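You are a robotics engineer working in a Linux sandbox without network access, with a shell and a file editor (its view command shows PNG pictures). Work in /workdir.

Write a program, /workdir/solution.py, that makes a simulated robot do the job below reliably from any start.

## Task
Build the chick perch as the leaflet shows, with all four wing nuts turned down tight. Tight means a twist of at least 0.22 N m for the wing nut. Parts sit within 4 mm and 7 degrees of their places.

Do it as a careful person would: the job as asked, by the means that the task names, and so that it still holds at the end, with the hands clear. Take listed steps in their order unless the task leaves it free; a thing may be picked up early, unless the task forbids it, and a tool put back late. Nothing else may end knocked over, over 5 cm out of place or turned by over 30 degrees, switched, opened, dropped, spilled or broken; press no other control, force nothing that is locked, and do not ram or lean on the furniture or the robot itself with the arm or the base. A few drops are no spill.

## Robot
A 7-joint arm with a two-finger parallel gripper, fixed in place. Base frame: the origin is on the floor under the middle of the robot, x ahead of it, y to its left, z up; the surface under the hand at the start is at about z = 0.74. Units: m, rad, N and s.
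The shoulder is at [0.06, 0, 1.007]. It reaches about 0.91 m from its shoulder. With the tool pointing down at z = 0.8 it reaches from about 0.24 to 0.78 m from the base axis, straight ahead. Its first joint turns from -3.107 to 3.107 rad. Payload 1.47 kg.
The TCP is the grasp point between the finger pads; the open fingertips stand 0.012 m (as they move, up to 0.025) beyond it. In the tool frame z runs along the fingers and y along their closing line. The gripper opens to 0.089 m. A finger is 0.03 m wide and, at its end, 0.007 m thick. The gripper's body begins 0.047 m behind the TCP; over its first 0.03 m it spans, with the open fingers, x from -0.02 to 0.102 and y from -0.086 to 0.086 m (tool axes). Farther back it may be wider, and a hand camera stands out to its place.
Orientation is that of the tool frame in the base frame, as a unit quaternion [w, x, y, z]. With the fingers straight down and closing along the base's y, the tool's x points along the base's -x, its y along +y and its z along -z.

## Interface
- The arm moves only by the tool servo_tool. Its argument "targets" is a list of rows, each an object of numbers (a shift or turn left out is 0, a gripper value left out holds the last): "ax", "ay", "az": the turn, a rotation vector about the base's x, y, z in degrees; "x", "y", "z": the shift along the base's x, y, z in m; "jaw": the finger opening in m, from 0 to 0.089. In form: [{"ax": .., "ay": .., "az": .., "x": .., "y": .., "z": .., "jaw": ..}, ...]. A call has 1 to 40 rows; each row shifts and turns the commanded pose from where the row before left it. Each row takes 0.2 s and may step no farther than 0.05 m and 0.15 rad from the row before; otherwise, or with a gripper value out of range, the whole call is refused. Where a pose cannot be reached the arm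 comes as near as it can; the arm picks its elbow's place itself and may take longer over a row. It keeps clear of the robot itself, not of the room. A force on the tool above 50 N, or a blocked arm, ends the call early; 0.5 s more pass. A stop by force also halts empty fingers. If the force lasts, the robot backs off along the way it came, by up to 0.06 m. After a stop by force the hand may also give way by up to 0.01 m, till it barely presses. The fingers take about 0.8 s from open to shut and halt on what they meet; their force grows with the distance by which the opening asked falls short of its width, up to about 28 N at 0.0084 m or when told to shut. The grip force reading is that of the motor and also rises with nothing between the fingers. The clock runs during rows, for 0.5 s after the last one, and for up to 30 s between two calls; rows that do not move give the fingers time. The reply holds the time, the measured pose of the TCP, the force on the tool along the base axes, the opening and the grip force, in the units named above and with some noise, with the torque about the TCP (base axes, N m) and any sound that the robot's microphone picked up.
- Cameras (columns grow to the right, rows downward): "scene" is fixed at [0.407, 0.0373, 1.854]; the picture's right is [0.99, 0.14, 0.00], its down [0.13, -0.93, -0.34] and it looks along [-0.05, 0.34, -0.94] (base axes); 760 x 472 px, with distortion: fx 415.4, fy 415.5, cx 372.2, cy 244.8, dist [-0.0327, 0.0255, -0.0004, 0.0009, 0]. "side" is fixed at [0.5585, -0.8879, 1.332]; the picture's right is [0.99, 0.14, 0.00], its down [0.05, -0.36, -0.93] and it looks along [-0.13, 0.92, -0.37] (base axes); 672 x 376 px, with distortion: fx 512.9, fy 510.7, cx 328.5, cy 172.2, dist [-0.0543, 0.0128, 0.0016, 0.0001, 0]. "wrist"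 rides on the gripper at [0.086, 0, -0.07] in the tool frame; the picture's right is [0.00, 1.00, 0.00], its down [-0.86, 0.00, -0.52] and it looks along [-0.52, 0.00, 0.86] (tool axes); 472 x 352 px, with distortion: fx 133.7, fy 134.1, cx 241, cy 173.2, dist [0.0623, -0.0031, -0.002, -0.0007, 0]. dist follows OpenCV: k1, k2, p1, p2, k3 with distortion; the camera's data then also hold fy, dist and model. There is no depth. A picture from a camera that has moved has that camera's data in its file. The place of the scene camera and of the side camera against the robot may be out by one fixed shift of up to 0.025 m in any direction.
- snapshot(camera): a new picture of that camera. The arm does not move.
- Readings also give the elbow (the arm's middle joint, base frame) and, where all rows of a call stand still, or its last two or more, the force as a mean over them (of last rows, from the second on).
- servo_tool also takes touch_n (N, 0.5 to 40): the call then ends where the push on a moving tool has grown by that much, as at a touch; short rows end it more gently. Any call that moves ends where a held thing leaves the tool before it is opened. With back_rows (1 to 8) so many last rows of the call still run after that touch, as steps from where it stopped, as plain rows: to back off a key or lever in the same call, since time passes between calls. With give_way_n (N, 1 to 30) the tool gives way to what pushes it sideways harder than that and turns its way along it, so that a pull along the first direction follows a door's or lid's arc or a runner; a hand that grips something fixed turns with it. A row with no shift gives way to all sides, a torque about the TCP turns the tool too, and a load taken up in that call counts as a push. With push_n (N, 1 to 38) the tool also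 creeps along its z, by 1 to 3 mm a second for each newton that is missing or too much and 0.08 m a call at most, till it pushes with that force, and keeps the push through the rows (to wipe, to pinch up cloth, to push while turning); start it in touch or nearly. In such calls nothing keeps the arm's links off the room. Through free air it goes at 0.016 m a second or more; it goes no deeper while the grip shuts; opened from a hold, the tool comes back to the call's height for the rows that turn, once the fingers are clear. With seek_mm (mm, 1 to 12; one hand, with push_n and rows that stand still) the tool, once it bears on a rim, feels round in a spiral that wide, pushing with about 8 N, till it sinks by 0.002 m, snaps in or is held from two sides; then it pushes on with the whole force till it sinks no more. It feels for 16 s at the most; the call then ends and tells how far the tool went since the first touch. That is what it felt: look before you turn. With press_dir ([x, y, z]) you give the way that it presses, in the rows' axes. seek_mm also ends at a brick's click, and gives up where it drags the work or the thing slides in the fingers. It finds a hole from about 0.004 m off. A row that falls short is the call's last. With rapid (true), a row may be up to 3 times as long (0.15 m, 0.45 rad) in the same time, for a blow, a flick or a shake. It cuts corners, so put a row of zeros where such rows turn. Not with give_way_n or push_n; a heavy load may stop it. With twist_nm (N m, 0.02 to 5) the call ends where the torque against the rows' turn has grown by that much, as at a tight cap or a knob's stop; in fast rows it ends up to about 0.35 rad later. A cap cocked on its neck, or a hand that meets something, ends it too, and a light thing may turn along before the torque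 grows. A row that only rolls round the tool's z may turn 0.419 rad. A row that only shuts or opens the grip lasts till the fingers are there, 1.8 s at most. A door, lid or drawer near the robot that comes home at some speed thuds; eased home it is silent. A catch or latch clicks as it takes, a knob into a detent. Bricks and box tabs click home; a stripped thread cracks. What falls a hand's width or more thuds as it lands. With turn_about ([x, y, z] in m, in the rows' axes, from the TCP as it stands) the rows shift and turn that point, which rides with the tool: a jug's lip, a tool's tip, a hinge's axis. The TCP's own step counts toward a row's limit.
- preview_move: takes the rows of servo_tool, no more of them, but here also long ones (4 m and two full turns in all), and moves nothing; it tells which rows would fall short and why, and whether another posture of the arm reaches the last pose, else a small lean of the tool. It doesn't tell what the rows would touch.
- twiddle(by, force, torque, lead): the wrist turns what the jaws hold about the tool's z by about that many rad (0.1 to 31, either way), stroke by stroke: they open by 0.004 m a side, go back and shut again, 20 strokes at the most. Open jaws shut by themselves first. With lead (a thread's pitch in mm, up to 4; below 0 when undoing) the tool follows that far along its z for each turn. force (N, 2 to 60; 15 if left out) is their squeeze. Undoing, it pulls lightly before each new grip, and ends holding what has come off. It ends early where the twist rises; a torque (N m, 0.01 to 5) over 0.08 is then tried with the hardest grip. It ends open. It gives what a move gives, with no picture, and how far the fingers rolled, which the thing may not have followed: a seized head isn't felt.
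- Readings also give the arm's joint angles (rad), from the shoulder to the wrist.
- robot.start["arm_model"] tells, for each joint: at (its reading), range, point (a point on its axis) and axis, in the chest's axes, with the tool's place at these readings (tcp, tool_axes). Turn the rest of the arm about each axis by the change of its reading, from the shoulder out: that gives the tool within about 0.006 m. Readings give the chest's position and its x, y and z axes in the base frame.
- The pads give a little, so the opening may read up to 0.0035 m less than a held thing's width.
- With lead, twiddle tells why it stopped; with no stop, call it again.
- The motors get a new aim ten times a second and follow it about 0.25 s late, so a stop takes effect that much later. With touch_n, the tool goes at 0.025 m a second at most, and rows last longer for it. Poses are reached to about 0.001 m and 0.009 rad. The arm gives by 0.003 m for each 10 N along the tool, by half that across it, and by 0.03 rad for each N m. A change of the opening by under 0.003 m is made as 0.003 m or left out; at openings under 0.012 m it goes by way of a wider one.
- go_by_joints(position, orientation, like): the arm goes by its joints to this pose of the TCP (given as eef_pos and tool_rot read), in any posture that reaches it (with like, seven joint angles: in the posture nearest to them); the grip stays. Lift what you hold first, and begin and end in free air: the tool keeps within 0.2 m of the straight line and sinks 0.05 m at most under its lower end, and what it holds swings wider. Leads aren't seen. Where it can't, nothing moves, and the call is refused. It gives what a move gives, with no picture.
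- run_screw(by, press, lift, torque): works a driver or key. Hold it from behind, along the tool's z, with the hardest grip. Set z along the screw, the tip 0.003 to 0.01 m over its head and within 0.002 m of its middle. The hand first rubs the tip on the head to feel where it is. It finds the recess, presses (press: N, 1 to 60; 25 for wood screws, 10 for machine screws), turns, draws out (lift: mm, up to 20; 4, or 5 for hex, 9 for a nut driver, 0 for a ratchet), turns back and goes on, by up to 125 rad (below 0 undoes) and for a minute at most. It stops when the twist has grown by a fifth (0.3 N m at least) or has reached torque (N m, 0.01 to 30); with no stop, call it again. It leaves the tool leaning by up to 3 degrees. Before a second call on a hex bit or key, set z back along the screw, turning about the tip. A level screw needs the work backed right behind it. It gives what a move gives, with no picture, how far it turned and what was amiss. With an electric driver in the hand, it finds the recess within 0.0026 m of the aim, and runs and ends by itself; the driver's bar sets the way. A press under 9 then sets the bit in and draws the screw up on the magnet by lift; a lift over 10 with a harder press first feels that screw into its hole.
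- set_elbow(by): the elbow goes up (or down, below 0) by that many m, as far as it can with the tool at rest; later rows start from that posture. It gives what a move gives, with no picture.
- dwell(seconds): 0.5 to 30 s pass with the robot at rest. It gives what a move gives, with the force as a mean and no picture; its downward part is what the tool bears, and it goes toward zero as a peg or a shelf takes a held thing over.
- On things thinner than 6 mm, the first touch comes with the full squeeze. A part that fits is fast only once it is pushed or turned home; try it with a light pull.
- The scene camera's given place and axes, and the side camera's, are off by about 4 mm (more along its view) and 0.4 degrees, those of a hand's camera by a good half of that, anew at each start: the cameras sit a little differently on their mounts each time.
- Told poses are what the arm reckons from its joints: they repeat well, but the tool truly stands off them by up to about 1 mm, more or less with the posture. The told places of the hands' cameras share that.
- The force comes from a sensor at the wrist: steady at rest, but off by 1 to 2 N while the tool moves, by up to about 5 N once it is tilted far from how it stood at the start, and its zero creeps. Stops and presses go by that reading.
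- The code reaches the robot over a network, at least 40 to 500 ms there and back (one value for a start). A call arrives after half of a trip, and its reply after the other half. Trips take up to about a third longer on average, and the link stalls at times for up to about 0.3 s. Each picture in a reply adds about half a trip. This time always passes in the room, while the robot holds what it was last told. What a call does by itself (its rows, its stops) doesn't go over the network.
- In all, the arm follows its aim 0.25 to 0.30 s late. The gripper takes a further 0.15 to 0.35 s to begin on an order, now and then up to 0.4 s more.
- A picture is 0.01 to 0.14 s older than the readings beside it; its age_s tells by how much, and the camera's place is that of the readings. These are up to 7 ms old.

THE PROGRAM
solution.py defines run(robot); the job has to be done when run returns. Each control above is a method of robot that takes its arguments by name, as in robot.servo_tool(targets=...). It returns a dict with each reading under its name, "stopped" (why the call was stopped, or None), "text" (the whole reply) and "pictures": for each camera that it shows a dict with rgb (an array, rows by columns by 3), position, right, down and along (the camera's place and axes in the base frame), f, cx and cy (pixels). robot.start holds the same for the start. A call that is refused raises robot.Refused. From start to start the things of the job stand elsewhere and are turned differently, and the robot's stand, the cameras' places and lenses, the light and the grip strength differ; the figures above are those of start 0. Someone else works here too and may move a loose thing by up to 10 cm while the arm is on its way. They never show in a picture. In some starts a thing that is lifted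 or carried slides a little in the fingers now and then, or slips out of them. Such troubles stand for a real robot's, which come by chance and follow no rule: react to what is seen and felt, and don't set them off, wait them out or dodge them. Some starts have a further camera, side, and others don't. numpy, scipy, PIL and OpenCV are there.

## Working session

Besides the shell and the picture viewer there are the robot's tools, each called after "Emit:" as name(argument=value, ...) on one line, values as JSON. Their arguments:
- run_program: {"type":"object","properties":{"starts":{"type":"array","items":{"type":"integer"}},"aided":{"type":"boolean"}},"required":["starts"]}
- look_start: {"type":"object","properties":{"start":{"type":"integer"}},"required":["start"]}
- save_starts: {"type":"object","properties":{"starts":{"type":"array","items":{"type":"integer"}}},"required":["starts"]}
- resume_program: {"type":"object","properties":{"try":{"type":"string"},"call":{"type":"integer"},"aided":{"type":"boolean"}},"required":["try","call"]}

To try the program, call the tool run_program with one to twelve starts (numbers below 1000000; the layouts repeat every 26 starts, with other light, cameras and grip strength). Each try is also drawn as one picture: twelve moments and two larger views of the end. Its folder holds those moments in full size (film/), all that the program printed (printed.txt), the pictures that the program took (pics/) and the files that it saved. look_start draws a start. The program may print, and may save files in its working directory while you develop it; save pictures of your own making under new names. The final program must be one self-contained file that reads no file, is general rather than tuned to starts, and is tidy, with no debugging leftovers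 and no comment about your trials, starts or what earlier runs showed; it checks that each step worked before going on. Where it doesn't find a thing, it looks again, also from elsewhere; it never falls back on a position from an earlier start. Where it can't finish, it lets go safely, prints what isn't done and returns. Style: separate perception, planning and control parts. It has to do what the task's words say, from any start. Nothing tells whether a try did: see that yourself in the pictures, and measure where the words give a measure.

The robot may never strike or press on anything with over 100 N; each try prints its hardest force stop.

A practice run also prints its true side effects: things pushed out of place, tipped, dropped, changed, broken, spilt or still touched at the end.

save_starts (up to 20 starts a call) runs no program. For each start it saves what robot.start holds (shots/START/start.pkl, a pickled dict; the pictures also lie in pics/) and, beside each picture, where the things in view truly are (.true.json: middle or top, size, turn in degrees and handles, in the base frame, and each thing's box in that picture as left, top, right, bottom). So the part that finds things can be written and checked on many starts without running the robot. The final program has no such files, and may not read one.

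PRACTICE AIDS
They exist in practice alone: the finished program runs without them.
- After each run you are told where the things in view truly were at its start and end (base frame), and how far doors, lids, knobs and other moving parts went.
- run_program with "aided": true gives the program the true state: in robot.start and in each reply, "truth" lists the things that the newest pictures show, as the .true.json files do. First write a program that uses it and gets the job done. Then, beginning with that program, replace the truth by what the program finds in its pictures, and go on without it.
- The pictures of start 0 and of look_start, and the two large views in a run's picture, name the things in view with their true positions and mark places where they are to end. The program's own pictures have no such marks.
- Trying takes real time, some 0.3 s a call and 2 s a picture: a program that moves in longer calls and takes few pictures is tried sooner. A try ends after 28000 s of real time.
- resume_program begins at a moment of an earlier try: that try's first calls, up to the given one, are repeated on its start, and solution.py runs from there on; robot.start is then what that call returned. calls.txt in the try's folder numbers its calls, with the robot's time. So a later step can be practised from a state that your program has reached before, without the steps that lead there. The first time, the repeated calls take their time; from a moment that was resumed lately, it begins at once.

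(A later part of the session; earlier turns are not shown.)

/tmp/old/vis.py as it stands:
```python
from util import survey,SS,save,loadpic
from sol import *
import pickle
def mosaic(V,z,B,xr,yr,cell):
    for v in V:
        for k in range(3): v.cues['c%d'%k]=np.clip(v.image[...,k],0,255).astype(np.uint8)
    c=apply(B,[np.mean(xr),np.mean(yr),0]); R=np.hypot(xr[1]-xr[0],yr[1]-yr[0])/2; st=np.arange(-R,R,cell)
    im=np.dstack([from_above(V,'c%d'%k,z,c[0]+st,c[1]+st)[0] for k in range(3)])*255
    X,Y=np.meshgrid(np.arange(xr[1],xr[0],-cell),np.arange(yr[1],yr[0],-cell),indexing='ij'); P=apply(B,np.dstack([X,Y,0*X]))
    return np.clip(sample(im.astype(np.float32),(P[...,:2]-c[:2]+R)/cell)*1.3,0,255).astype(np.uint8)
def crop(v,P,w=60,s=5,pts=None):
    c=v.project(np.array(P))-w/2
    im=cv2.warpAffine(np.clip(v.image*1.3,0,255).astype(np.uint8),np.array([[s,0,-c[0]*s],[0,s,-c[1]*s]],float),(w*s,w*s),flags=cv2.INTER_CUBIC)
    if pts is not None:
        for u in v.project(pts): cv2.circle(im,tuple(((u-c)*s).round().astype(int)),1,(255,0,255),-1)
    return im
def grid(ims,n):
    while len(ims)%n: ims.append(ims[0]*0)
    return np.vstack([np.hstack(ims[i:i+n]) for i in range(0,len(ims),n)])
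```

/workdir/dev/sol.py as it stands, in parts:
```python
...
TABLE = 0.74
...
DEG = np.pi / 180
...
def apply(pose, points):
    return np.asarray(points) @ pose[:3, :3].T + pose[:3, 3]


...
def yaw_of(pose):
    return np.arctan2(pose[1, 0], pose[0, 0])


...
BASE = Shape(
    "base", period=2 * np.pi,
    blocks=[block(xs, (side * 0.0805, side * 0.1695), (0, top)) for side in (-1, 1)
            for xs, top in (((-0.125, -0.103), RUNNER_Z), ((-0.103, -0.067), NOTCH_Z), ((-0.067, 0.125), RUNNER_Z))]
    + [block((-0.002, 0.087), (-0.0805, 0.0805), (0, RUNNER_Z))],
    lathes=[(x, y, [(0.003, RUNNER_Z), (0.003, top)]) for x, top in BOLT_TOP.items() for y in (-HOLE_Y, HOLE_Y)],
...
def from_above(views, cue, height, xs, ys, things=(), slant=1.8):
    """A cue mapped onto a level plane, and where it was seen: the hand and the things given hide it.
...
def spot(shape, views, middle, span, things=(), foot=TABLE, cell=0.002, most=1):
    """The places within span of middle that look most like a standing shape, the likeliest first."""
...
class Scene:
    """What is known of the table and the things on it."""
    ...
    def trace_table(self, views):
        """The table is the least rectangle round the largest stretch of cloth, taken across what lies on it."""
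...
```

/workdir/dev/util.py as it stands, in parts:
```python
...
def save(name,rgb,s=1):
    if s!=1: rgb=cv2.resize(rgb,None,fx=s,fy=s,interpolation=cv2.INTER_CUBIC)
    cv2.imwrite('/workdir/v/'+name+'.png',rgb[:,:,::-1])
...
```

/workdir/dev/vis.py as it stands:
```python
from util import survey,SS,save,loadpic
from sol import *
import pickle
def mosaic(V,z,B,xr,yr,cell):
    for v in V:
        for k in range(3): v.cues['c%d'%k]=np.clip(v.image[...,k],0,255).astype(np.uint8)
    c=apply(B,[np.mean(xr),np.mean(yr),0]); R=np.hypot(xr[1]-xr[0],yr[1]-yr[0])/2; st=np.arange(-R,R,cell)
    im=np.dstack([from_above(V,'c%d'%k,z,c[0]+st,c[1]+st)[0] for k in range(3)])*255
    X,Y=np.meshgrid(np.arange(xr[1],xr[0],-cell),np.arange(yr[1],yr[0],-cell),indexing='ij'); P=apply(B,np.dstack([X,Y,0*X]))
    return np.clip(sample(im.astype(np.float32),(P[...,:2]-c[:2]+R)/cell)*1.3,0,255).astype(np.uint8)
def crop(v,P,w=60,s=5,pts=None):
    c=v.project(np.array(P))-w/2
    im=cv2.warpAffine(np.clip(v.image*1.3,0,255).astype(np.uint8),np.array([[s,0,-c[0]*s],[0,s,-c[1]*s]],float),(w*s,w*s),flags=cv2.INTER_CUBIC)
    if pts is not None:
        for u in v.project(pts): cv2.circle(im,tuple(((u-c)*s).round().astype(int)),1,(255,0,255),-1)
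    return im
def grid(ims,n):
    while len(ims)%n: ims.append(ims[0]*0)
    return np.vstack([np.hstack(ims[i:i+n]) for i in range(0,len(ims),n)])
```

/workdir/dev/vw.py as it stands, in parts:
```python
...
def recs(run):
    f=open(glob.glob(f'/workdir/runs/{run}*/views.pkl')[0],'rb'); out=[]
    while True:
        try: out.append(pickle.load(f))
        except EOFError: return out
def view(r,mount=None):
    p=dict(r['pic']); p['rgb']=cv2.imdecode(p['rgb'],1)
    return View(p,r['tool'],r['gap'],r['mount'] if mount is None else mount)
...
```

Emit:
run_program(starts=[196,210,211,212,213,214,223,229,230,233], aided=true)

```text
start 196: the program ran to its end; ended at 1263 s after 551 calls; force stops 0; side effects: none; picture: runs/033_start196/film.png
truly, at the start (base frame, m): pale rail middle [0.142, 0.602, 0.749], turned 49.0 degrees; stained rail middle [0.071, 0.651, 0.749], turned 45.0 degrees; stained rail middle [-0.009, 0.703, 0.749], turned -122.0 degrees; round spacer middle [0.683, 0.464, 0.762], turned 153.0 degrees; round spacer middle [0.573, 0.585, 0.762], turned 26.0 degrees; round spacer middle [0.538, 0.113, 0.762], turned -157.0 degrees; round spacer middle [0.176, 0.307, 0.762], turned 101.0 degrees; round spacer middle [0.347, 0.19, 0.762], turned -164.0 degrees; round spacer middle [0.745, 0.335, 0.762], turned 151.0 degrees; wooden peg middle [0.583, 0.183, 0.767], turned 137.0 degrees; wooden peg middle [0.488, 0.313, 0.767], turned -176.0 degrees; treat cup middle [0.612, 0.258, 0.784], turned -45.0 degrees; small mirror middle [0.665, 0.205, 0.806], turned 45.0 degrees; wing nut middle [0.381, 0.1, 0.75], turned -92.0 degrees; wing nut middle [0.397, 0.575, 0.75], turned 116.0 degrees; wing nut middle [0.461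, 0.179, 0.75], turned 99.0 degrees
truly, at the end (base frame, m): pale rail middle [0.233, 0.373, 0.779], turned 135.0 degrees; stained rail middle [0.292, 0.433, 0.832], turned 135.0 degrees; stained rail middle [0.352, 0.493, 0.877], turned 135.0 degrees; round spacer middle [0.263, 0.582, 0.845], turned -162.0 degrees; round spacer middle [0.204, 0.522, 0.8], turned 58.0 degrees; round spacer middle [0.442, 0.405, 0.8], turned -120.0 degrees; round spacer middle [0.264, 0.581, 0.8], turned 99.0 degrees; round spacer middle [0.381, 0.345, 0.8], turned -150.0 degrees; round spacer middle [0.441, 0.406, 0.845], turned 166.0 degrees; wooden peg middle [0.322, 0.284, 0.779], turned 161.0 degrees; wooden peg middle [0.144, 0.461, 0.779], turned -149.0 degrees; treat cup middle [0.292, 0.433, 0.846], turned 45.0 degrees; small mirror middle [0.352, 0.493, 0.913], turned -45.0 degrees; wing nut middle [0.381, 0.344, 0.852], turned -5.0 degrees; wing nut middle [0.264, 0.581, 0.897], turned 15.0 degrees; wing nut middle [0.204, 0.521, 0.852], turned -164.0 degrees
The chick perch is built.
cpu 61 s, views 131, calls 551

start 210: the program ran to its end; ended at 1436 s after 616 calls; force stops 0; side effects: none; picture: runs/033_start210/film.png
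truly, at the start (base frame, m): pale rail middle [0.154, 0.6, 0.749], turned 46.0 degrees; stained rail middle [0.092, 0.653, 0.749], turned 37.0 degrees; stained rail middle [0.005, 0.741, 0.749], turned -133.0 degrees; round spacer middle [0.504, 0.098, 0.762], turned -56.0 degrees; round spacer middle [0.697, 0.083, 0.762], turned 48.0 degrees; round spacer middle [0.36, 0.191, 0.762], turned 48.0 degrees; round spacer middle [0.434, 0.114, 0.762], turned -122.0 degrees; round spacer middle [0.277, 0.201, 0.762], turned -34.0 degrees; round spacer middle [0.515, -0.003, 0.762], turned 143.0 degrees; wooden peg middle [0.707, 0.139, 0.767], turned -46.0 degrees; wooden peg middle [0.585, 0.348, 0.767], turned -29.0 degrees; treat cup middle [0.612, 0.258, 0.784], turned -45.0 degrees; small mirror middle [0.665, 0.205, 0.806], turned 45.0 degrees; wing nut middle [0.596, 0.056, 0.75], turned -107.0 degrees; wing nut middle [0.563, 0.191, 0.75], turned -32.0 degrees; wing nut middle [0.515, 0.267, 0.75], turned 78.0 degrees
truly, at the end (base frame, m): pale rail middle [0.234, 0.376, 0.779], turned 135.0 degrees; stained rail middle [0.294, 0.436, 0.832], turned 135.0 degrees; stained rail middle [0.354, 0.497, 0.877], turned 135.0 degrees; round spacer middle [0.206, 0.525, 0.8], turned 2.0 degrees; round spacer middle [0.266, 0.585, 0.845], turned 107.0 degrees; round spacer middle [0.442, 0.407, 0.845], turned 62.0 degrees; round spacer middle [0.382, 0.348, 0.8], turned -62.0 degrees; round spacer middle [0.266, 0.586, 0.8], turned 6.0 degrees; round spacer middle [0.442, 0.407, 0.8], turned -177.0 degrees; wooden peg middle [0.321, 0.287, 0.779], turned -17.0 degrees; wooden peg middle [0.145, 0.465, 0.779], turned 0.0 degrees; treat cup middle [0.294, 0.437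, 0.846], turned 45.0 degrees; small mirror middle [0.354, 0.496, 0.913], turned -45.0 degrees; wing nut middle [0.442, 0.407, 0.897], turned -9.0 degrees; wing nut middle [0.266, 0.585, 0.897], turned -165.0 degrees; wing nut middle [0.206, 0.525, 0.852], turned -167.0 degrees
The chick perch is built.
cpu 64 s, views 133, calls 616

start 211: the program ran to its end; ended at 1253 s after 557 calls; force stops 0; side effects: none; picture: runs/033_start211/film.png
truly, at the start (base frame, m): pale rail middle [0.076, 0.606, 0.749], turned 39.0 degrees; stained rail middle [0.034, 0.705, 0.749], turned 45.0 degrees; stained rail middle [-0.068, 0.759, 0.749], turned 47.0 degrees; round spacer middle [0.425, 0.121, 0.762], turned -102.0 degrees; round spacer middle [0.316, 0.225, 0.762], turned -70.0 degrees; round spacer middle [0.753, 0.302, 0.762], turned 103.0 degrees; round spacer middle [0.443, 0.546, 0.762], turned -75.0 degrees; round spacer middle [0.541, 0.116, 0.762], turned 31.0 degrees; round spacer middle [0.649, 0.155, 0.762], turned -71.0 degrees; wooden peg middle [0.332, 0.634, 0.767], turned 6.0 degrees; wooden peg middle [0.562, 0.19, 0.767], turned 160.0 degrees; treat cup middle [0.576, 0.293, 0.784], turned -45.0 degrees; small mirror middle [0.629, 0.24, 0.806], turned 45.0 degrees; wing nut middle [0.481, 0.598, 0.75], turned -170.0 degrees; wing nut middle [0.585, 0.393, 0.75], turned -179.0 degrees; wing nut middle [0.678, 0.264, 0.75], turned -138.0 degrees
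truly, at the end (base frame, m): pale rail middle [0.198, 0.411, 0.779], turned 134.0 degrees; stained rail middle [0.259, 0.471, 0.832], turned -46.0 degrees; stained rail middle [0.319, 0.53, 0.877], turned 135.0 degrees; round spacer middle [0.233, 0.619, 0.8], turned -40.0 degrees; round spacer middle [0.347, 0.381, 0.8], turned -40.0 degrees; round spacer middle [0.233, 0.62, 0.845], turned 148.0 degrees; round spacer middle [0.172, 0.56, 0.8], turned -61.0 degrees; round spacer middle [0.408, 0.441, 0.8], turned 57.0 degrees; round spacer middle [0.407, 0.44, 0.845], turned -28.0 degrees; wooden peg middle [0.111, 0.5, 0.779], turned -133.0 degrees; wooden peg middle [0.285, 0.322, 0.779], turned -151.0 degrees; treat cup middle [0.259, 0.471, 0.846], turned 45.0 degrees; small mirror middle [0.319, 0.53, 0.913], turned -45.0 degrees; wing nut middle [0.172, 0.56, 0.852], turned 24.0 degrees; wing nut middle [0.346, 0.381, 0.852], turned -12.0 degrees; wing nut middle [0.407, 0.44, 0.897], turned -6.0 degrees
The chick perch is built.
cpu 60 s, views 132, calls 557

start 212: the program ran to its end; ended at 1430 s after 617 calls; force stops 0; side effects: none; picture: runs/033_start212/film.png
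truly, at the start (base frame, m): pale rail middle [0.497, 0.333, 0.749], turned -5.0 degrees; stained rail middle [0.489, 0.433, 0.749], turned -6.0 degrees; stained rail middle [0.512, 0.57, 0.749], turned -159.0 degrees; round spacer middle [0.344, -0.082, 0.762], turned 173.0 degrees; round spacer middle [0.557, -0.149, 0.762], turned -94.0 degrees; round spacer middle [0.405, -0.215, 0.762], turned 51.0 degrees; round spacer middle [0.337, 0.126, 0.762], turned 108.0 degrees; round spacer middle [0.819, -0.253, 0.762], turned -88.0 degrees; round spacer middle [0.435, -0.105, 0.762], turned 177.0 degrees; wooden peg middle [0.466, -0.291, 0.767], turned -1.0 degrees; wooden peg middle [0.679, 0.079, 0.767], turned -67.0 degrees; treat cup middle [0.615, -0.25, 0.784], turned -90.0 degrees; small mirror middle [0.615, -0.325, 0.806], turned 0.0 degrees; wing nut middle [0.491, -0.178, 0.75], turned -61.0 degrees; wing nut middle [0.401, -0.321, 0.75], turned 142.0 degrees; wing nut middle [0.683, -0.285, 0.75], turned 25.0 degrees
truly, at the end (base frame, m): pale rail middle [0.432, 0.101, 0.779], turned 90.0 degrees; stained rail middle [0.517, 0.102, 0.832], turned 90.0 degrees; stained rail middle [0.602, 0.101, 0.877], turned 90.0 degrees; round spacer middle [0.602, -0.025, 0.8], turned -166.0 degrees; round spacer middle [0.602, 0.226, 0.8], turned -42.0 degrees; round spacer middle [0.517, -0.025, 0.8], turned 50.0 degrees; round spacer middle [0.519, 0.225, 0.8], turned 106.0 degrees; round spacer middle [0.604, 0.225, 0.845], turned -44.0 degrees; round spacer middle [0.602, -0.025, 0.845], turned -124.0 degrees; wooden peg middle [0.432, -0.024, 0.779], turned 24.0 degrees; wooden peg middle [0.433, 0.226, 0.779], turned -29.0 degrees; treat cup middle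 [0.517, 0.102, 0.846], turned -1.0 degrees; small mirror middle [0.602, 0.101, 0.913], turned -90.0 degrees; wing nut middle [0.518, 0.226, 0.852], turned 140.0 degrees; wing nut middle [0.516, -0.024, 0.852], turned -62.0 degrees; wing nut middle [0.601, -0.025, 0.897], turned 114.0 degrees
The chick perch is built.
cpu 72 s, views 142, calls 617

start 213: the program ran to its end; ended at 1392 s after 574 calls; force stops 0; side effects: none; picture: runs/033_start213/film.png
truly, at the start (base frame, m): pale rail middle [0.435, 0.384, 0.749], turned -6.0 degrees; stained rail middle [0.46, 0.453, 0.749], turned 0.0 degrees; stained rail middle [0.46, 0.553, 0.749], turned 10.0 degrees; round spacer middle [0.415, -0.07, 0.762], turned 95.0 degrees; round spacer middle [0.409, -0.233, 0.762], turned -117.0 degrees; round spacer middle [0.655, -0.29, 0.762], turned -17.0 degrees; round spacer middle [0.665, -0.002, 0.762], turned 154.0 degrees; round spacer middle [0.294, -0.251, 0.762], turned 98.0 degrees; round spacer middle [0.429, -0.305, 0.762], turned -125.0 degrees; wooden peg middle [0.672, -0.159, 0.767], turned 111.0 degrees; wooden peg middle [0.519, -0.108, 0.767], turned -167.0 degrees; treat cup middle [0.565, -0.2, 0.784], turned -90.0 degrees; small mirror middle [0.565, -0.275, 0.806], turned 0.0 degrees; wing nut middle [0.587, -0.352, 0.75], turned -15.0 degrees; wing nut middle [0.277, 0.1, 0.75], turned 23.0 degrees; wing nut middle [0.328, -0.062, 0.75], turned -10.0 degrees
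truly, at the end (base frame, m): pale rail middle [0.379, 0.149, 0.779], turned 90.0 degrees; stained rail middle [0.548, 0.149, 0.877], turned 90.0 degrees; stained rail middle [0.464, 0.149, 0.832], turned 90.0 degrees; round spacer middle [0.463, 0.024, 0.8], turned 139.0 degrees; round spacer middle [0.465, 0.274, 0.8], turned -57.0 degrees; round spacer middle [0.549, 0.024, 0.845], turned 13.0 degrees; round spacer middle [0.549, 0.024, 0.8], turned 157.0 degrees; round spacer middle [0.549, 0.274, 0.8], turned 166.0 degrees; round spacer middle [0.549, 0.274, 0.845], turned -44.0 degrees; wooden peg middle [0.378, 0.024, 0.779], turned 126.0 degrees; wooden peg middle [0.379, 0.275, 0.779], turned -125.0 degrees; treat cup middle [0.464, 0.149, 0.846], turned 0.0 degrees; small mirror middle [0.548, 0.15, 0.913], turned -90.0 degrees; wing nut middle [0.548, 0.024, 0.897], turned 126.0 degrees; wing nut middle [0.463, 0.024, 0.852], turned 126.0 degrees; wing nut middle [0.464, 0.274, 0.852], turned 158.0 degrees
The chick perch is built.
cpu 64 s, views 135, calls 574

start 214: the program ran to its end; ended at 1482 s after 559 calls; force stops 0; side effects: none; picture: runs/033_start214/film.png
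truly, at the start (base frame, m): pale rail middle [0.483, 0.321, 0.749], turned -1.0 degrees; stained rail middle [0.514, 0.416, 0.749], turned -11.0 degrees; stained rail middle [0.519, 0.553, 0.749], turned -162.0 degrees; round spacer middle [0.422, -0.404, 0.762], turned 169.0 degrees; round spacer middle [0.291, 0.105, 0.762], turned 85.0 degrees; round spacer middle [0.32, -0.287, 0.762], turned 117.0 degrees; round spacer middle [0.343, -0.356, 0.762], turned 168.0 degrees; round spacer middle [0.714, 0.077, 0.762], turned -170.0 degrees; round spacer middle [0.353, -0.133, 0.762], turned -33.0 degrees; wooden peg middle [0.62, -0.086, 0.767], turned -138.0 degrees; wooden peg middle [0.546, -0.423, 0.767], turned -111.0 degrees; treat cup middle [0.565, -0.25, 0.784], turned -90.0 degrees; small mirror middle [0.565, -0.325, 0.806], turned 0.0 degrees; wing nut middle [0.367, -0.198, 0.75], turned -112.0 degrees; wing nut middle [0.436, -0.267, 0.75], turned 25.0 degrees; wing nut middle [0.291, -0.039, 0.75], turned 131.0 degrees
truly, at the end (base frame, m): pale rail middle [0.378, 0.1, 0.779], turned 90.0 degrees; stained rail middle [0.463, 0.1, 0.832], turned 90.0 degrees; stained rail middle [0.547, 0.101, 0.877], turned 90.0 degrees; round spacer middle [0.549, 0.226, 0.8], turned -116.0 degrees; round spacer middle [0.461, -0.025, 0.8], turned 24.0 degrees; round spacer middle [0.546, -0.026, 0.8], turned 170.0 degrees; round spacer middle [0.548, -0.025, 0.845], turned -147.0 degrees; round spacer middle [0.549, 0.225, 0.845], turned 145.0 degrees; round spacer middle [0.464, 0.226, 0.8], turned 9.0 degrees; wooden peg middle [0.378, 0.226, 0.779], turned -93.0 degrees; wooden peg middle [0.378, -0.025, 0.779], turned -64.0 degrees; treat cup middle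 [0.463, 0.1, 0.846], turned 0.0 degrees; small mirror middle [0.546, 0.1, 0.913], turned -90.0 degrees; wing nut middle [0.548, 0.225, 0.897], turned 147.0 degrees; wing nut middle [0.547, -0.025, 0.897], turned 121.0 degrees; wing nut middle [0.463, 0.225, 0.852], turned -32.0 degrees
#228 spacer is no longer where it was
The chick perch is built.
cpu 72 s, views 140, calls 559

start 223: the program ran to its end; ended at 3810 s after 1706 calls; force stops 0; side effects: none; picture: runs/033_start223/film.png
truly, at the start (base frame, m): pale rail middle [0.166, 0.577, 0.749], turned 43.0 degrees; stained rail middle [0.096, 0.601, 0.749], turned 45.0 degrees; stained rail middle [0.069, 0.671, 0.749], turned 49.0 degrees; round spacer middle [0.292, 0.163, 0.762], turned 180.0 degrees; round spacer middle [0.506, 0.084, 0.762], turned -89.0 degrees; round spacer middle [0.649, 0.072, 0.762], turned -38.0 degrees; round spacer middle [0.563, 0.448, 0.762], turned 154.0 degrees; round spacer middle [0.729, 0.297, 0.762], turned 170.0 degrees; round spacer middle [0.559, 0.034, 0.762], turned 178.0 degrees; wooden peg middle [0.479, 0.177, 0.767], turned -59.0 degrees; wooden peg middle [0.58, 0.51, 0.767], turned 39.0 degrees; treat cup middle [0.647, 0.223, 0.784], turned -45.0 degrees; small mirror middle [0.7, 0.17, 0.806], turned 45.0 degrees; wing nut middle [0.516, -0.02, 0.75], turned 46.0 degrees; wing nut middle [0.534, 0.265, 0.75], turned 107.0 degrees; wing nut middle [0.42, 0.117, 0.75], turned 103.0 degrees
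truly, at the end (base frame, m): pale rail middle [0.27, 0.339, 0.779], turned 135.0 degrees; stained rail middle [0.389, 0.461, 0.877], turned 135.0 degrees; stained rail middle [0.33, 0.4, 0.832], turned 135.0 degrees; round spacer middle [0.242, 0.488, 0.8], turned -135.0 degrees; round spacer middle [0.419, 0.311, 0.8], turned -89.0 degrees; round spacer middle [0.478, 0.372, 0.845], turned 7.0 degrees; round spacer middle [0.479, 0.372, 0.8], turned 145.0 degrees; round spacer middle [0.302, 0.548, 0.845], turned -161.0 degrees; round spacer middle [0.301, 0.547, 0.8], turned -123.0 degrees; wooden peg middle [0.358, 0.251, 0.779], turned -41.0 degrees; wooden peg middle [0.181, 0.427, 0.779], turned -132.0 degrees; treat cup middle [0.33, 0.4, 0.846], turned 45.0 degrees; small mirror middle [0.39, 0.46, 0.913], turned 135.0 degrees; wing nut middle [0.241, 0.487, 0.852], turned -166.0 degrees; wing nut middle [0.301, 0.548, 0.897], turned -2.0 degrees; wing nut middle [0.478, 0.371, 0.897], turned -17.0 degrees
#160 peg slipped out of fingers
#492 wing nut slipped out of fingers
#759 mirror does not go in
#903 mirror does not go in
#1683 mirror cannot be taken squarely
The chick perch is built.
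cpu 558 s, views 527, calls 1706

start 229: the program ran to its end; ended at 1272 s after 528 calls; force stops 0; side effects: none; picture: runs/033_start229/film.png
truly, at the start (base frame, m): pale rail middle [0.152, 0.574, 0.749], turned 45.0 degrees; stained rail middle [0.075, 0.64, 0.749], turned 50.0 degrees; stained rail middle [-0.006, 0.749, 0.749], turned -123.0 degrees; round spacer middle [0.33, 0.169, 0.762], turned 49.0 degrees; round spacer middle [0.503, 0.044, 0.762], turned 9.0 degrees; round spacer middle [0.468, 0.236, 0.762], turned 26.0 degrees; round spacer middle [0.63, -0.005, 0.762], turned 120.0 degrees; round spacer middle [0.544, 0.12, 0.762], turned -157.0 degrees; round spacer middle [0.758, 0.267, 0.762], turned -176.0 degrees; wooden peg middle [0.537, 0.513, 0.767], turned 11.0 degrees; wooden peg middle [0.657, 0.417, 0.767], turned -27.0 degrees; treat cup middle [0.647, 0.223, 0.784], turned -45.0 degrees; small mirror middle [0.7, 0.17, 0.806], turned 45.0 degrees; wing nut middle [0.241, 0.256, 0.75], turned -136.0 degrees; wing nut middle [0.694, 0.095, 0.75], turned -5.0 degrees; wing nut middle [0.355, 0.112, 0.75], turned -38.0 degrees
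truly, at the end (base frame, m): pale rail middle [0.269, 0.339, 0.779], turned 135.0 degrees; stained rail middle [0.329, 0.4, 0.832], turned 135.0 degrees; stained rail middle [0.389, 0.459, 0.877], turned 135.0 degrees; round spacer middle [0.417, 0.311, 0.8], turned 33.0 degrees; round spacer middle [0.242, 0.488, 0.8], turned 84.0 degrees; round spacer middle [0.478, 0.37, 0.845], turned 69.0 degrees; round spacer middle [0.478, 0.37, 0.8], turned 165.0 degrees; round spacer middle [0.303, 0.547, 0.8], turned -106.0 degrees; round spacer middle [0.303, 0.548, 0.845], turned -146.0 degrees; wooden peg middle [0.357, 0.25, 0.779], turned 10.0 degrees; wooden peg middle [0.182, 0.428, 0.779], turned 11.0 degrees; treat cup middle [0.329, 0.4, 0.846], turned 45.0 degrees; small mirror middle [0.389, 0.46, 0.913], turned -45.0 degrees; wing nut middle [0.418, 0.311, 0.852], turned -13.0 degrees; wing nut middle [0.302, 0.548, 0.897], turned -171.0 degrees; wing nut middle [0.241, 0.488, 0.852], turned -165.0 degrees
The chick perch is built.
cpu 58 s, views 129, calls 528

start 230: the program ran to its end; ended at 942 s after 454 calls; force stops 0; side effects: none; picture: runs/033_start230/film.png
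truly, at the start (base frame, m): pale rail middle [0.074, 0.601, 0.749], turned 47.0 degrees; stained rail middle [0.022, 0.679, 0.749], turned 47.0 degrees; stained rail middle [-0.046, 0.763, 0.749], turned -130.0 degrees; round spacer middle [0.146, 0.348, 0.762], turned 85.0 degrees; round spacer middle [0.495, 0.227, 0.762], turned -167.0 degrees; round spacer middle [0.629, 0.426, 0.762], turned -166.0 degrees; round spacer middle [0.431, 0.191, 0.762], turned 50.0 degrees; round spacer middle [0.202, 0.296, 0.762], turned 54.0 degrees; round spacer middle [0.473, 0.326, 0.762], turned 76.0 degrees; wooden peg middle [0.423, 0.072, 0.767], turned -111.0 degrees; wooden peg middle [0.488, 0.47, 0.767], turned 70.0 degrees; treat cup middle [0.576, 0.293, 0.784], turned -45.0 degrees; small mirror middle [0.629, 0.24, 0.806], turned 45.0 degrees; wing nut middle [0.548, 0.154, 0.75], turned 97.0 degrees; wing nut middle [0.316, 0.187, 0.75], turned 165.0 degrees; wing nut middle [0.704, 0.241, 0.75], turned 76.0 degrees
truly, at the end (base frame, m): pale rail middle [0.074, 0.601, 0.749], turned 47.0 degrees; stained rail middle [0.022, 0.679, 0.749], turned 47.0 degrees; stained rail middle [-0.046, 0.763, 0.749], turned -130.0 degrees; round spacer middle [0.146, 0.348, 0.762], turned 85.0 degrees; round spacer middle [0.495, 0.227, 0.762], turned -167.0 degrees; round spacer middle [0.629, 0.426, 0.762], turned -166.0 degrees; round spacer middle [0.431, 0.191, 0.762], turned 50.0 degrees; round spacer middle [0.202, 0.296, 0.762], turned 54.0 degrees; round spacer middle [0.473, 0.326, 0.762], turned 76.0 degrees; wooden peg middle [0.423, 0.072, 0.767], turned -111.0 degrees; wooden peg middle [0.488, 0.47, 0.767], turned 70.0 degrees; treat cup middle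 [0.576, 0.293, 0.784], turned -45.0 degrees; small mirror middle [0.629, 0.24, 0.806], turned 45.0 degrees; wing nut middle [0.548, 0.154, 0.75], turned 97.0 degrees; wing nut middle [0.316, 0.187, 0.75], turned 165.0 degrees; wing nut middle [0.704, 0.241, 0.75], turned 76.0 degrees
#57 arm does not get to its goal
#109 arm does not get to its goal
#169 arm does not get to its goal
#229 arm does not get to its goal
#289 arm does not get to its goal
#333 base is not to be seen
#403 arm does not get to its goal
#449 base is not to be seen
Stopped: the base is not to be seen. Not done: find the kit; lay the pale rail in the notches; set the right peg; set the left peg; put the first rear right spacer on its bolt; put the first rear left spacer on its bolt; put the front right spacer on its bolt; put the front left spacer on its bolt; put the second rear right spacer on its bolt; put the second rear left spacer on its bolt; put the front stained rail on its bolts; put the rear stained rail on its bolts; turn the front right wing nut down tight; turn the front left wing nut down tight; turn the rear right wing nut down tight; turn the rear left wing nut down tight; put the cup in the front rail; put the mirror in the rear rail.
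cpu 46 s, views 141, calls 454

start 233: the program ran to its end; ended at 1519 s after 672 calls; force stops 0; side effects: none; picture: runs/033_start233/film.png
truly, at the start (base frame, m): pale rail middle [0.179, 0.541, 0.749], turned 46.0 degrees; stained rail middle [0.107, 0.604, 0.749], turned 42.0 degrees; stained rail middle [0.027, 0.685, 0.749], turned 25.0 degrees; round spacer middle [0.411, 0.166, 0.762], turned 162.0 degrees; round spacer middle [0.454, 0.106, 0.762], turned -112.0 degrees; round spacer middle [0.77, 0.286, 0.762], turned 49.0 degrees; round spacer middle [0.195, 0.297, 0.762], turned 1.0 degrees; round spacer middle [0.499, 0.015, 0.762], turned 178.0 degrees; round spacer middle [0.695, 0.321, 0.762], turned -76.0 degrees; wooden peg middle [0.577, 0.424, 0.767], turned -97.0 degrees; wooden peg middle [0.485, 0.263, 0.767], turned -115.0 degrees; treat cup middle [0.647, 0.223, 0.784], turned -45.0 degrees; small mirror middle [0.7, 0.17, 0.806], turned 45.0 degrees; wing nut middle [0.571, 0.237, 0.75], turned -26.0 degrees; wing nut middle [0.626, 0.072, 0.75], turned -62.0 degrees; wing nut middle [0.538, 0.198, 0.75], turned 89.0 degrees
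truly, at the end (base frame, m): pale rail middle [0.268, 0.338, 0.779], turned 135.0 degrees; stained rail middle [0.327, 0.399, 0.832], turned 135.0 degrees; stained rail middle [0.387, 0.458, 0.877], turned 135.0 degrees; round spacer middle [0.239, 0.488, 0.8], turned -152.0 degrees; round spacer middle [0.476, 0.371, 0.8], turned -91.0 degrees; round spacer middle [0.299, 0.548, 0.845], turned 94.0 degrees; round spacer middle [0.476, 0.371, 0.845], turned -14.0 degrees; round spacer middle [0.299, 0.548, 0.8], turned -140.0 degrees; round spacer middle [0.415, 0.31, 0.8], turned -91.0 degrees; wooden peg middle [0.179, 0.426, 0.779], turned -64.0 degrees; wooden peg middle [0.356, 0.25, 0.779], turned -100.0 degrees; treat cup middle [0.327, 0.399, 0.846], turned 45.0 degrees; small mirror middle [0.387, 0.458, 0.913], turned -45.0 degrees; wing nut middle [0.299, 0.547, 0.897], turned -163.0 degrees; wing nut middle [0.239, 0.487, 0.852], turned -165.0 degrees; wing nut middle [0.416, 0.31, 0.852], turned 162.0 degrees
#418 wing nut slipped out of fingers
#469 wing nut slipped out of fingers
#494 fingers did not close well on wing nut
#525 wing nut slipped out of fingers
The chick perch is built.
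cpu 91 s, views 166, calls 672
```

```bash
cd /workdir/dev; grep -vE "snaps|    view" /workdir/runs/033_start230/log.txt | sed -E 's/ +/ /g; s/F \[.*q \[/q [/' | cut -c1-170 | head -64
```

```text
 > survey t=0
 #1 servo 3 [ 0. 0. 69.3 0. ] [0.089] -> [ 292. 300.2 1089.9] q [ 52 -19 1 0 -128] 
 #2 go_by 0 [0. 0. 0. 0.] {'position': [0.3045970035612532, 0.3165000882288286, 1.09], 'orientation': [np.float64(5.4964211707639514e-17), np.float64(0.8976336972571644),
 #3 servo 23 [-388.3 78.1 0.4 57.9] -> [ -84.2 394.4 1090.4] q [102 -34 7 6 -5] 
 #5 servo 13 [216.6 18.9 0. -30. ] -> [ 133.4 413.4 1090.1] q [ 84 -34 -3 -3 2] 
 #7 servo 13 [197. -91.9 0. -30. ] -> [ 330. 322.1 1090.3] q [ 65 -35 -12 -12 8] 
 #9 servo 13 [ 124.7 -178.1 0. -30. ] -> [ 454.3 143.6 1090.5] q [ 45 -37 -20 -20 15] 
 #11 servo 13 [ 18.9 -216.6 0. -30. ] -> [ 473.5 -73.6 1090.4] q [ 27 -40 -29 -29 22] 
 #12 set_e 0 [0. 0. 0. 0.] {'by': 0.1} -> [ 473.3 -72.8 1090.3] q [ 6 -35 -13 -12 9] 
 #14 servo 13 [ -91.9 -197. 0. -30. ] -> [ 381.2 -270.5 1090.7] q [-14 -37 -21 -21 16] 
 spot base []
 spot leaflet [0.35]
 #16 servo 5 [ 61.3 -51.4 -0.1 0. ] -> [ 443.1 -320.9 1090.1] q [ -9 -20 -27 -15 11] 
 #18 servo 13 [109.4 234.6 0. 30. ] -> [ 552.2 -86.5 1090.2] q [ 6 -18 -14 -8 6] 
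 #20 servo 13 [-22.6 257.8 0. 30. ] -> [ 529.5 171.1 1090.6] q [ 21 -18 -1 -1 1] 
 #22 servo 13 [-148.5 212. 0. 30. ] -> [ 381.7 383.2 1090. ] q [ 39 -18 10 5 -4] 
 #24 servo 13 [-234.6 109.4 0. 30. ] -> [ 147.1 492.7 1090.2] q [ 54 -19 23 12 -9] 
 #26 servo 13 [-257.8 -22.6 0. 30. ] -> [-111. 470.5 1090.1] q [ 75 -21 31 17 -13] 
 #27 set_e 0 [0. 0. 0. 0.] {'by': 0.1} -> [-111. 470.6 1090. ] q [102 -18 7 3 -2] 
 spot base [0.59]
 spot leaflet [0.53]
 fit base 12 score 0.61 moved [-1. 5.2 0. ] [0. 0. 0.7] 
 #29 servo 40 [ 372.3 3. -120. -176.7] -> [261.2 472.8 969.9] q [ 72 8 -6 1 139] 
 #30 servo 3 [ 0. -0. -30. 0.] -> [261.6 473.3 940.1] q [ 72 10 -5 1 139] 
 #32 servo 14 [ 0. 0. 0. 70.] -> [261.6 473.4 940.3] q [66 10 1 -1 70] 
 #34 servo 14 [ 0. 0. 0. 67.8] -> [261.2 473.3 940.1] q [63 -4 4 0 0] 
 #36 servo 14 [ 0. 0. 0. 67.8] -> [262. 473.2 940.9] q [ 66 10 1 0 -70] 
 #38 servo 14 [-0.1 0. -0.3 70. ] -> [261.2 473.3 940.2] q [ 59 10 8 -1 -139] 
 #40 servo 40 [ 147.5 -369.3 0. -171.7] -> [409.4 103.6 940.6] q [ 27 -26 -3 -22 4] 
 #41 servo 28 [ -72.8 -158.1 -42.2 -90.1] -> [336.8 -54.2 898. ] q [ -5 -45 11 -25 83] 
 #43 servo 19 [ 2.4 92.7 0. 120.8] -> [339.4 38.5 897.9] q [ 35 -63 -53 -29 -44] 
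 #44 set_e 0 [0. 0. 0. 0.] {'by': 0.1} -> [339.2 38.8 897.8] q [ -7 -44 -1 34 -89] 
 #46 servo 19 [-104.5 182.3 0. -58. ] -> [234.5 221.4 897.5] q [ 24 -63 54 30 43] 
 #47 set_e 0 [0. 0. 0. 0.] {'by': 0.1} -> [234.6 221. 897.9] q [ 67 -45 1 -34 89] 
 #49 servo 19 [-81.3 44.5 0. 120.8] -> [153.7 265.4 897.8] q [102 -68 -58 -38 -38] 
 #50 set_e 0 [0. 0. 0. 0.] {'by': 0.1} -> [153.5 265.3 897.5] q [ 76 -48 -25 10 -72] 
 #52 servo 19 [-209.8 -9.5 0. -58. ] -> [ -3.8 274.4 897.8] q [ 83 -56 35 24 14] out of reach, approached as far as the arm can: row 13 (row 13: the arm would meet the ro
 #53 set_e 0 [0. 0. 0. 0.] {'by': 0.1} -> [ -3.5 274.3 897.7] q [ 84 -56 34 23 14] 
 #54 servo 7 [-52.6 -18. 0. -14.8] -> [ -3.5 274.3 897.7] q [ 84 -56 34 23 14] out of reach, approached as far as the arm can: row 1 (row 1: the arm would meet the robot
 #55 set_e 0 [0. 0. 0. 0.] {'by': 0.1} -> [ -3.5 274.3 897.7] q [ 84 -56 34 23 14] 
 #56 servo 7 [-52.6 -17.9 0. -14.8] -> [ -3.5 274.3 897.7] q [ 84 -56 34 23 14] out of reach, approached as far as the arm can: row 1 (row 1: the arm would meet the robot
 #57 set_e 0 [0. 0. 0. 0.] {'by': 0.1} -> [ -3.3 273.3 897.3] q [101 -51 11 -6 35] 
!! SETBACK the arm does not get to its goal
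 > recover t=128
 #58 servo 10 [ 0. 0. 40. 0.] {'touch_n': 6} -> [ -3.7 273.4 937.5] q [102 -55 10 -5 33] 
 #59 servo 16 [-22.3 96.4 152.2 23.8] -> [ -25.9 369.9 1089.7] q [105 -19 -2 -1 1] 
 #60 servo 2 [0. 0. 0.3 0. ] [0.089] -> [ -25.9 369.8 1089.7] q [105 -19 -2 -1 1] 
 #61 go_by 0 [0. 0. 0. 0.] {'position': [-0.030505439406729076, 0.3896264434529501, 1.09], 'orientation': [np.float64(3.808573777226158e-17), np.float64(0.621987299501837
 > survey t=137
 #62 servo 2 [0. 0. 0.3 0. ] [0.089] -> [ -30.6 389.6 1089.8] q [105 -15 -2 0 1] 
 #63 go_by 0 [0. 0. 0. 0.] {'position': [-0.030600985291072594, 0.3896042369691157, 1.09], 'orientation': [np.float64(3.8079858482522204e-17), np.float64(0.62189128341387
 #64 servo 8 [-52.9 5.2 0.2 7.1] -> [ -83.6 394.9 1090.3] q [104 -34 5 5 -4] 
 #66 servo 13 [216.6 18.9 0. -30. ] -> [ 133. 414. 1090.1] q [ 85 -34 -4 -3 2] 
 #68 servo 13 [197. -91.9 0. -30. ] -> [ 330.4 322.2 1090.7] q [ 67 -35 -14 -13 10] 
 #70 servo 13 [ 124.7 -178.1 -0.1 -30. ] -> [ 454.7 144. 1090.2] q [ 47 -37 -22 -22 17] 
 #72 servo 13 [ 18.9 -216.6 0. -30. ] -> [ 473.6 -72.5 1089.9] q [ 28 -40 -30 -31 23] 
 #73 set_e 0 [0. 0. 0. 0.] {'by': 0.1} -> [ 473.7 -72.3 1089.7] q [ 8 -35 -15 -15 11] 
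 #75 servo 13 [ -91.9 -197.1 0. -30. ] -> [ 381.7 -269.7 1090.5] q [-12 -37 -23 -23 17] 
 spot base [0.69]
 spot leaflet [0.38]
 fit base 6 score 0.64 moved [-1.8 3.9 0. ] [ 0. -0. 0.7] 
 #77 servo 40 [-120.5 743.4 0. -26.7] -> [ 261. 474. 1090.1] q [ 33 9 38 -6 144] 
 #78 servo 7 [ 0. 0. -150. 0.] -> [261.9 473.9 940. ] q [ 33 12 36 -8 146] 
 #79 set_e 0 [0. 0. 0. 0.] {'by': 0.1} -> [261.9 474. 940.2] q [ 33 12 36 -8 146] 
```

```bash
cd /workdir/dev; OMP_NUM_THREADS=1 python3 vw.py 033_start230 0 1 2 3 4 5
```

```text
(no output)
```

View /workdir/v/a.png

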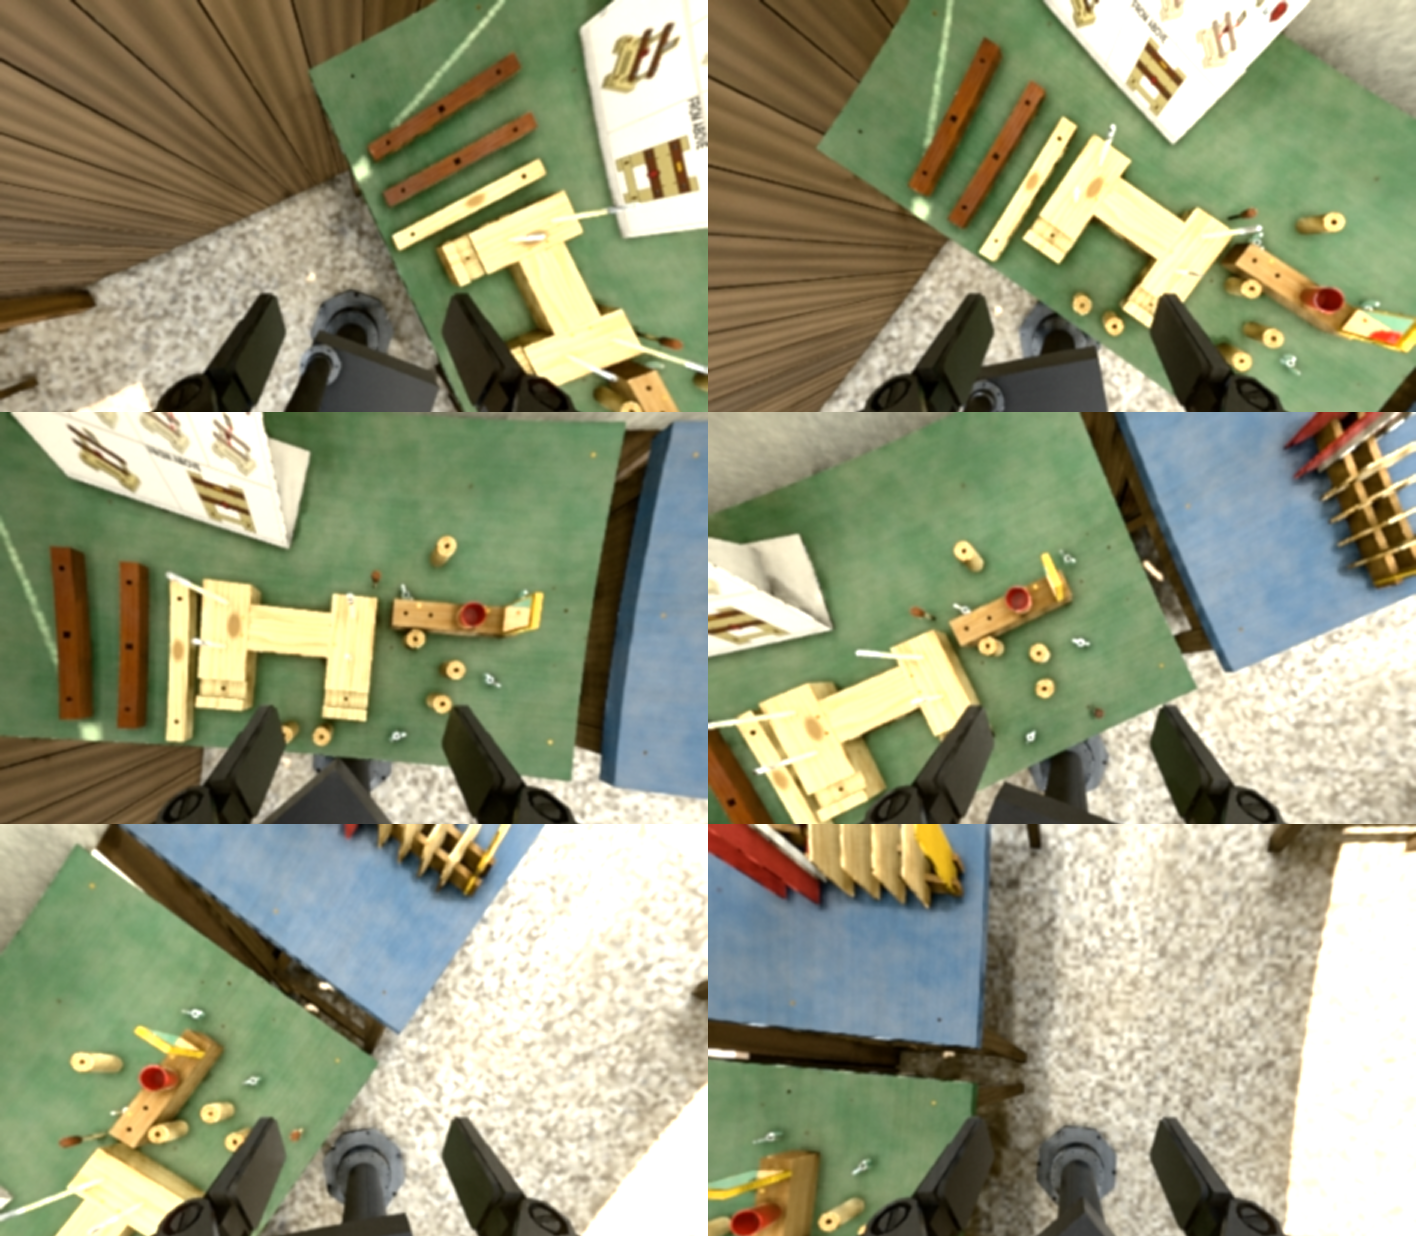

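```bash
cd /workdir/dev; cat > d16.py <<'E'
from vw import *
R=recs(sys.argv[1]); V=[view(r) for r in R[:6]]
steps=np.arange(-0.5,1.1,0.004)
ims=[]
for cue,z in (('cloth',TABLE),('pale',TABLE+0.038)):
    m=from_above(V,cue,z,steps,steps)[0]; im=np.dstack([np.uint8(255*m)]*3).copy()
    sc=Scene(); sc.trace_table(V); f,h=sc.table
    c=apply(f,np.array([[1,1,0],[1,-1,0],[-1,-1,0],[-1,1,0]])*np.r_[h,0])
    cv2.polylines(im,[np.round((c[:,:2]+0.5)/0.004).astype(np.int32)],True,(255,0,0),1); ims.append(im[::-1])
print(sc.table[0][:2,3],yaw_of(f)/DEG,h, [round(s.score,2) for s in spot(BASE,V,sc.middle,0.7,cell=0.005,most=3)])
for v in V:
    log=np.log(v.image+4); col=np.dstack([log[...,0]-log[...,1],log[...,2]-log[...,1],log[...,1]]); print(np.round(np.median((col-v.colour).reshape(-1,3),0),2),end=' ')
a=np.hstack(ims); b=np.hstack([cv2.resize(np.dstack([V[i].cues['pale']]*3)[:270],(400,229)) for i in (1,2)])
save('a',np.vstack([a,b]))
E
OMP_NUM_THREADS=1 python3 d16.py 033_start230
```

```text
[0.34684025 0.50976225] 32.0 [0.50973074 0.61861049] [np.float64(0.5), np.float64(0.21), np.float64(0.21)]
[-0.21 -0.39  4.68] [-0.21 -0.38  4.85] [-0.21 -0.37  4.73] [-0.2  -0.36  4.83] [-0.2  -0.34  4.9 ] [-0.2  -0.36  4.76] 
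```

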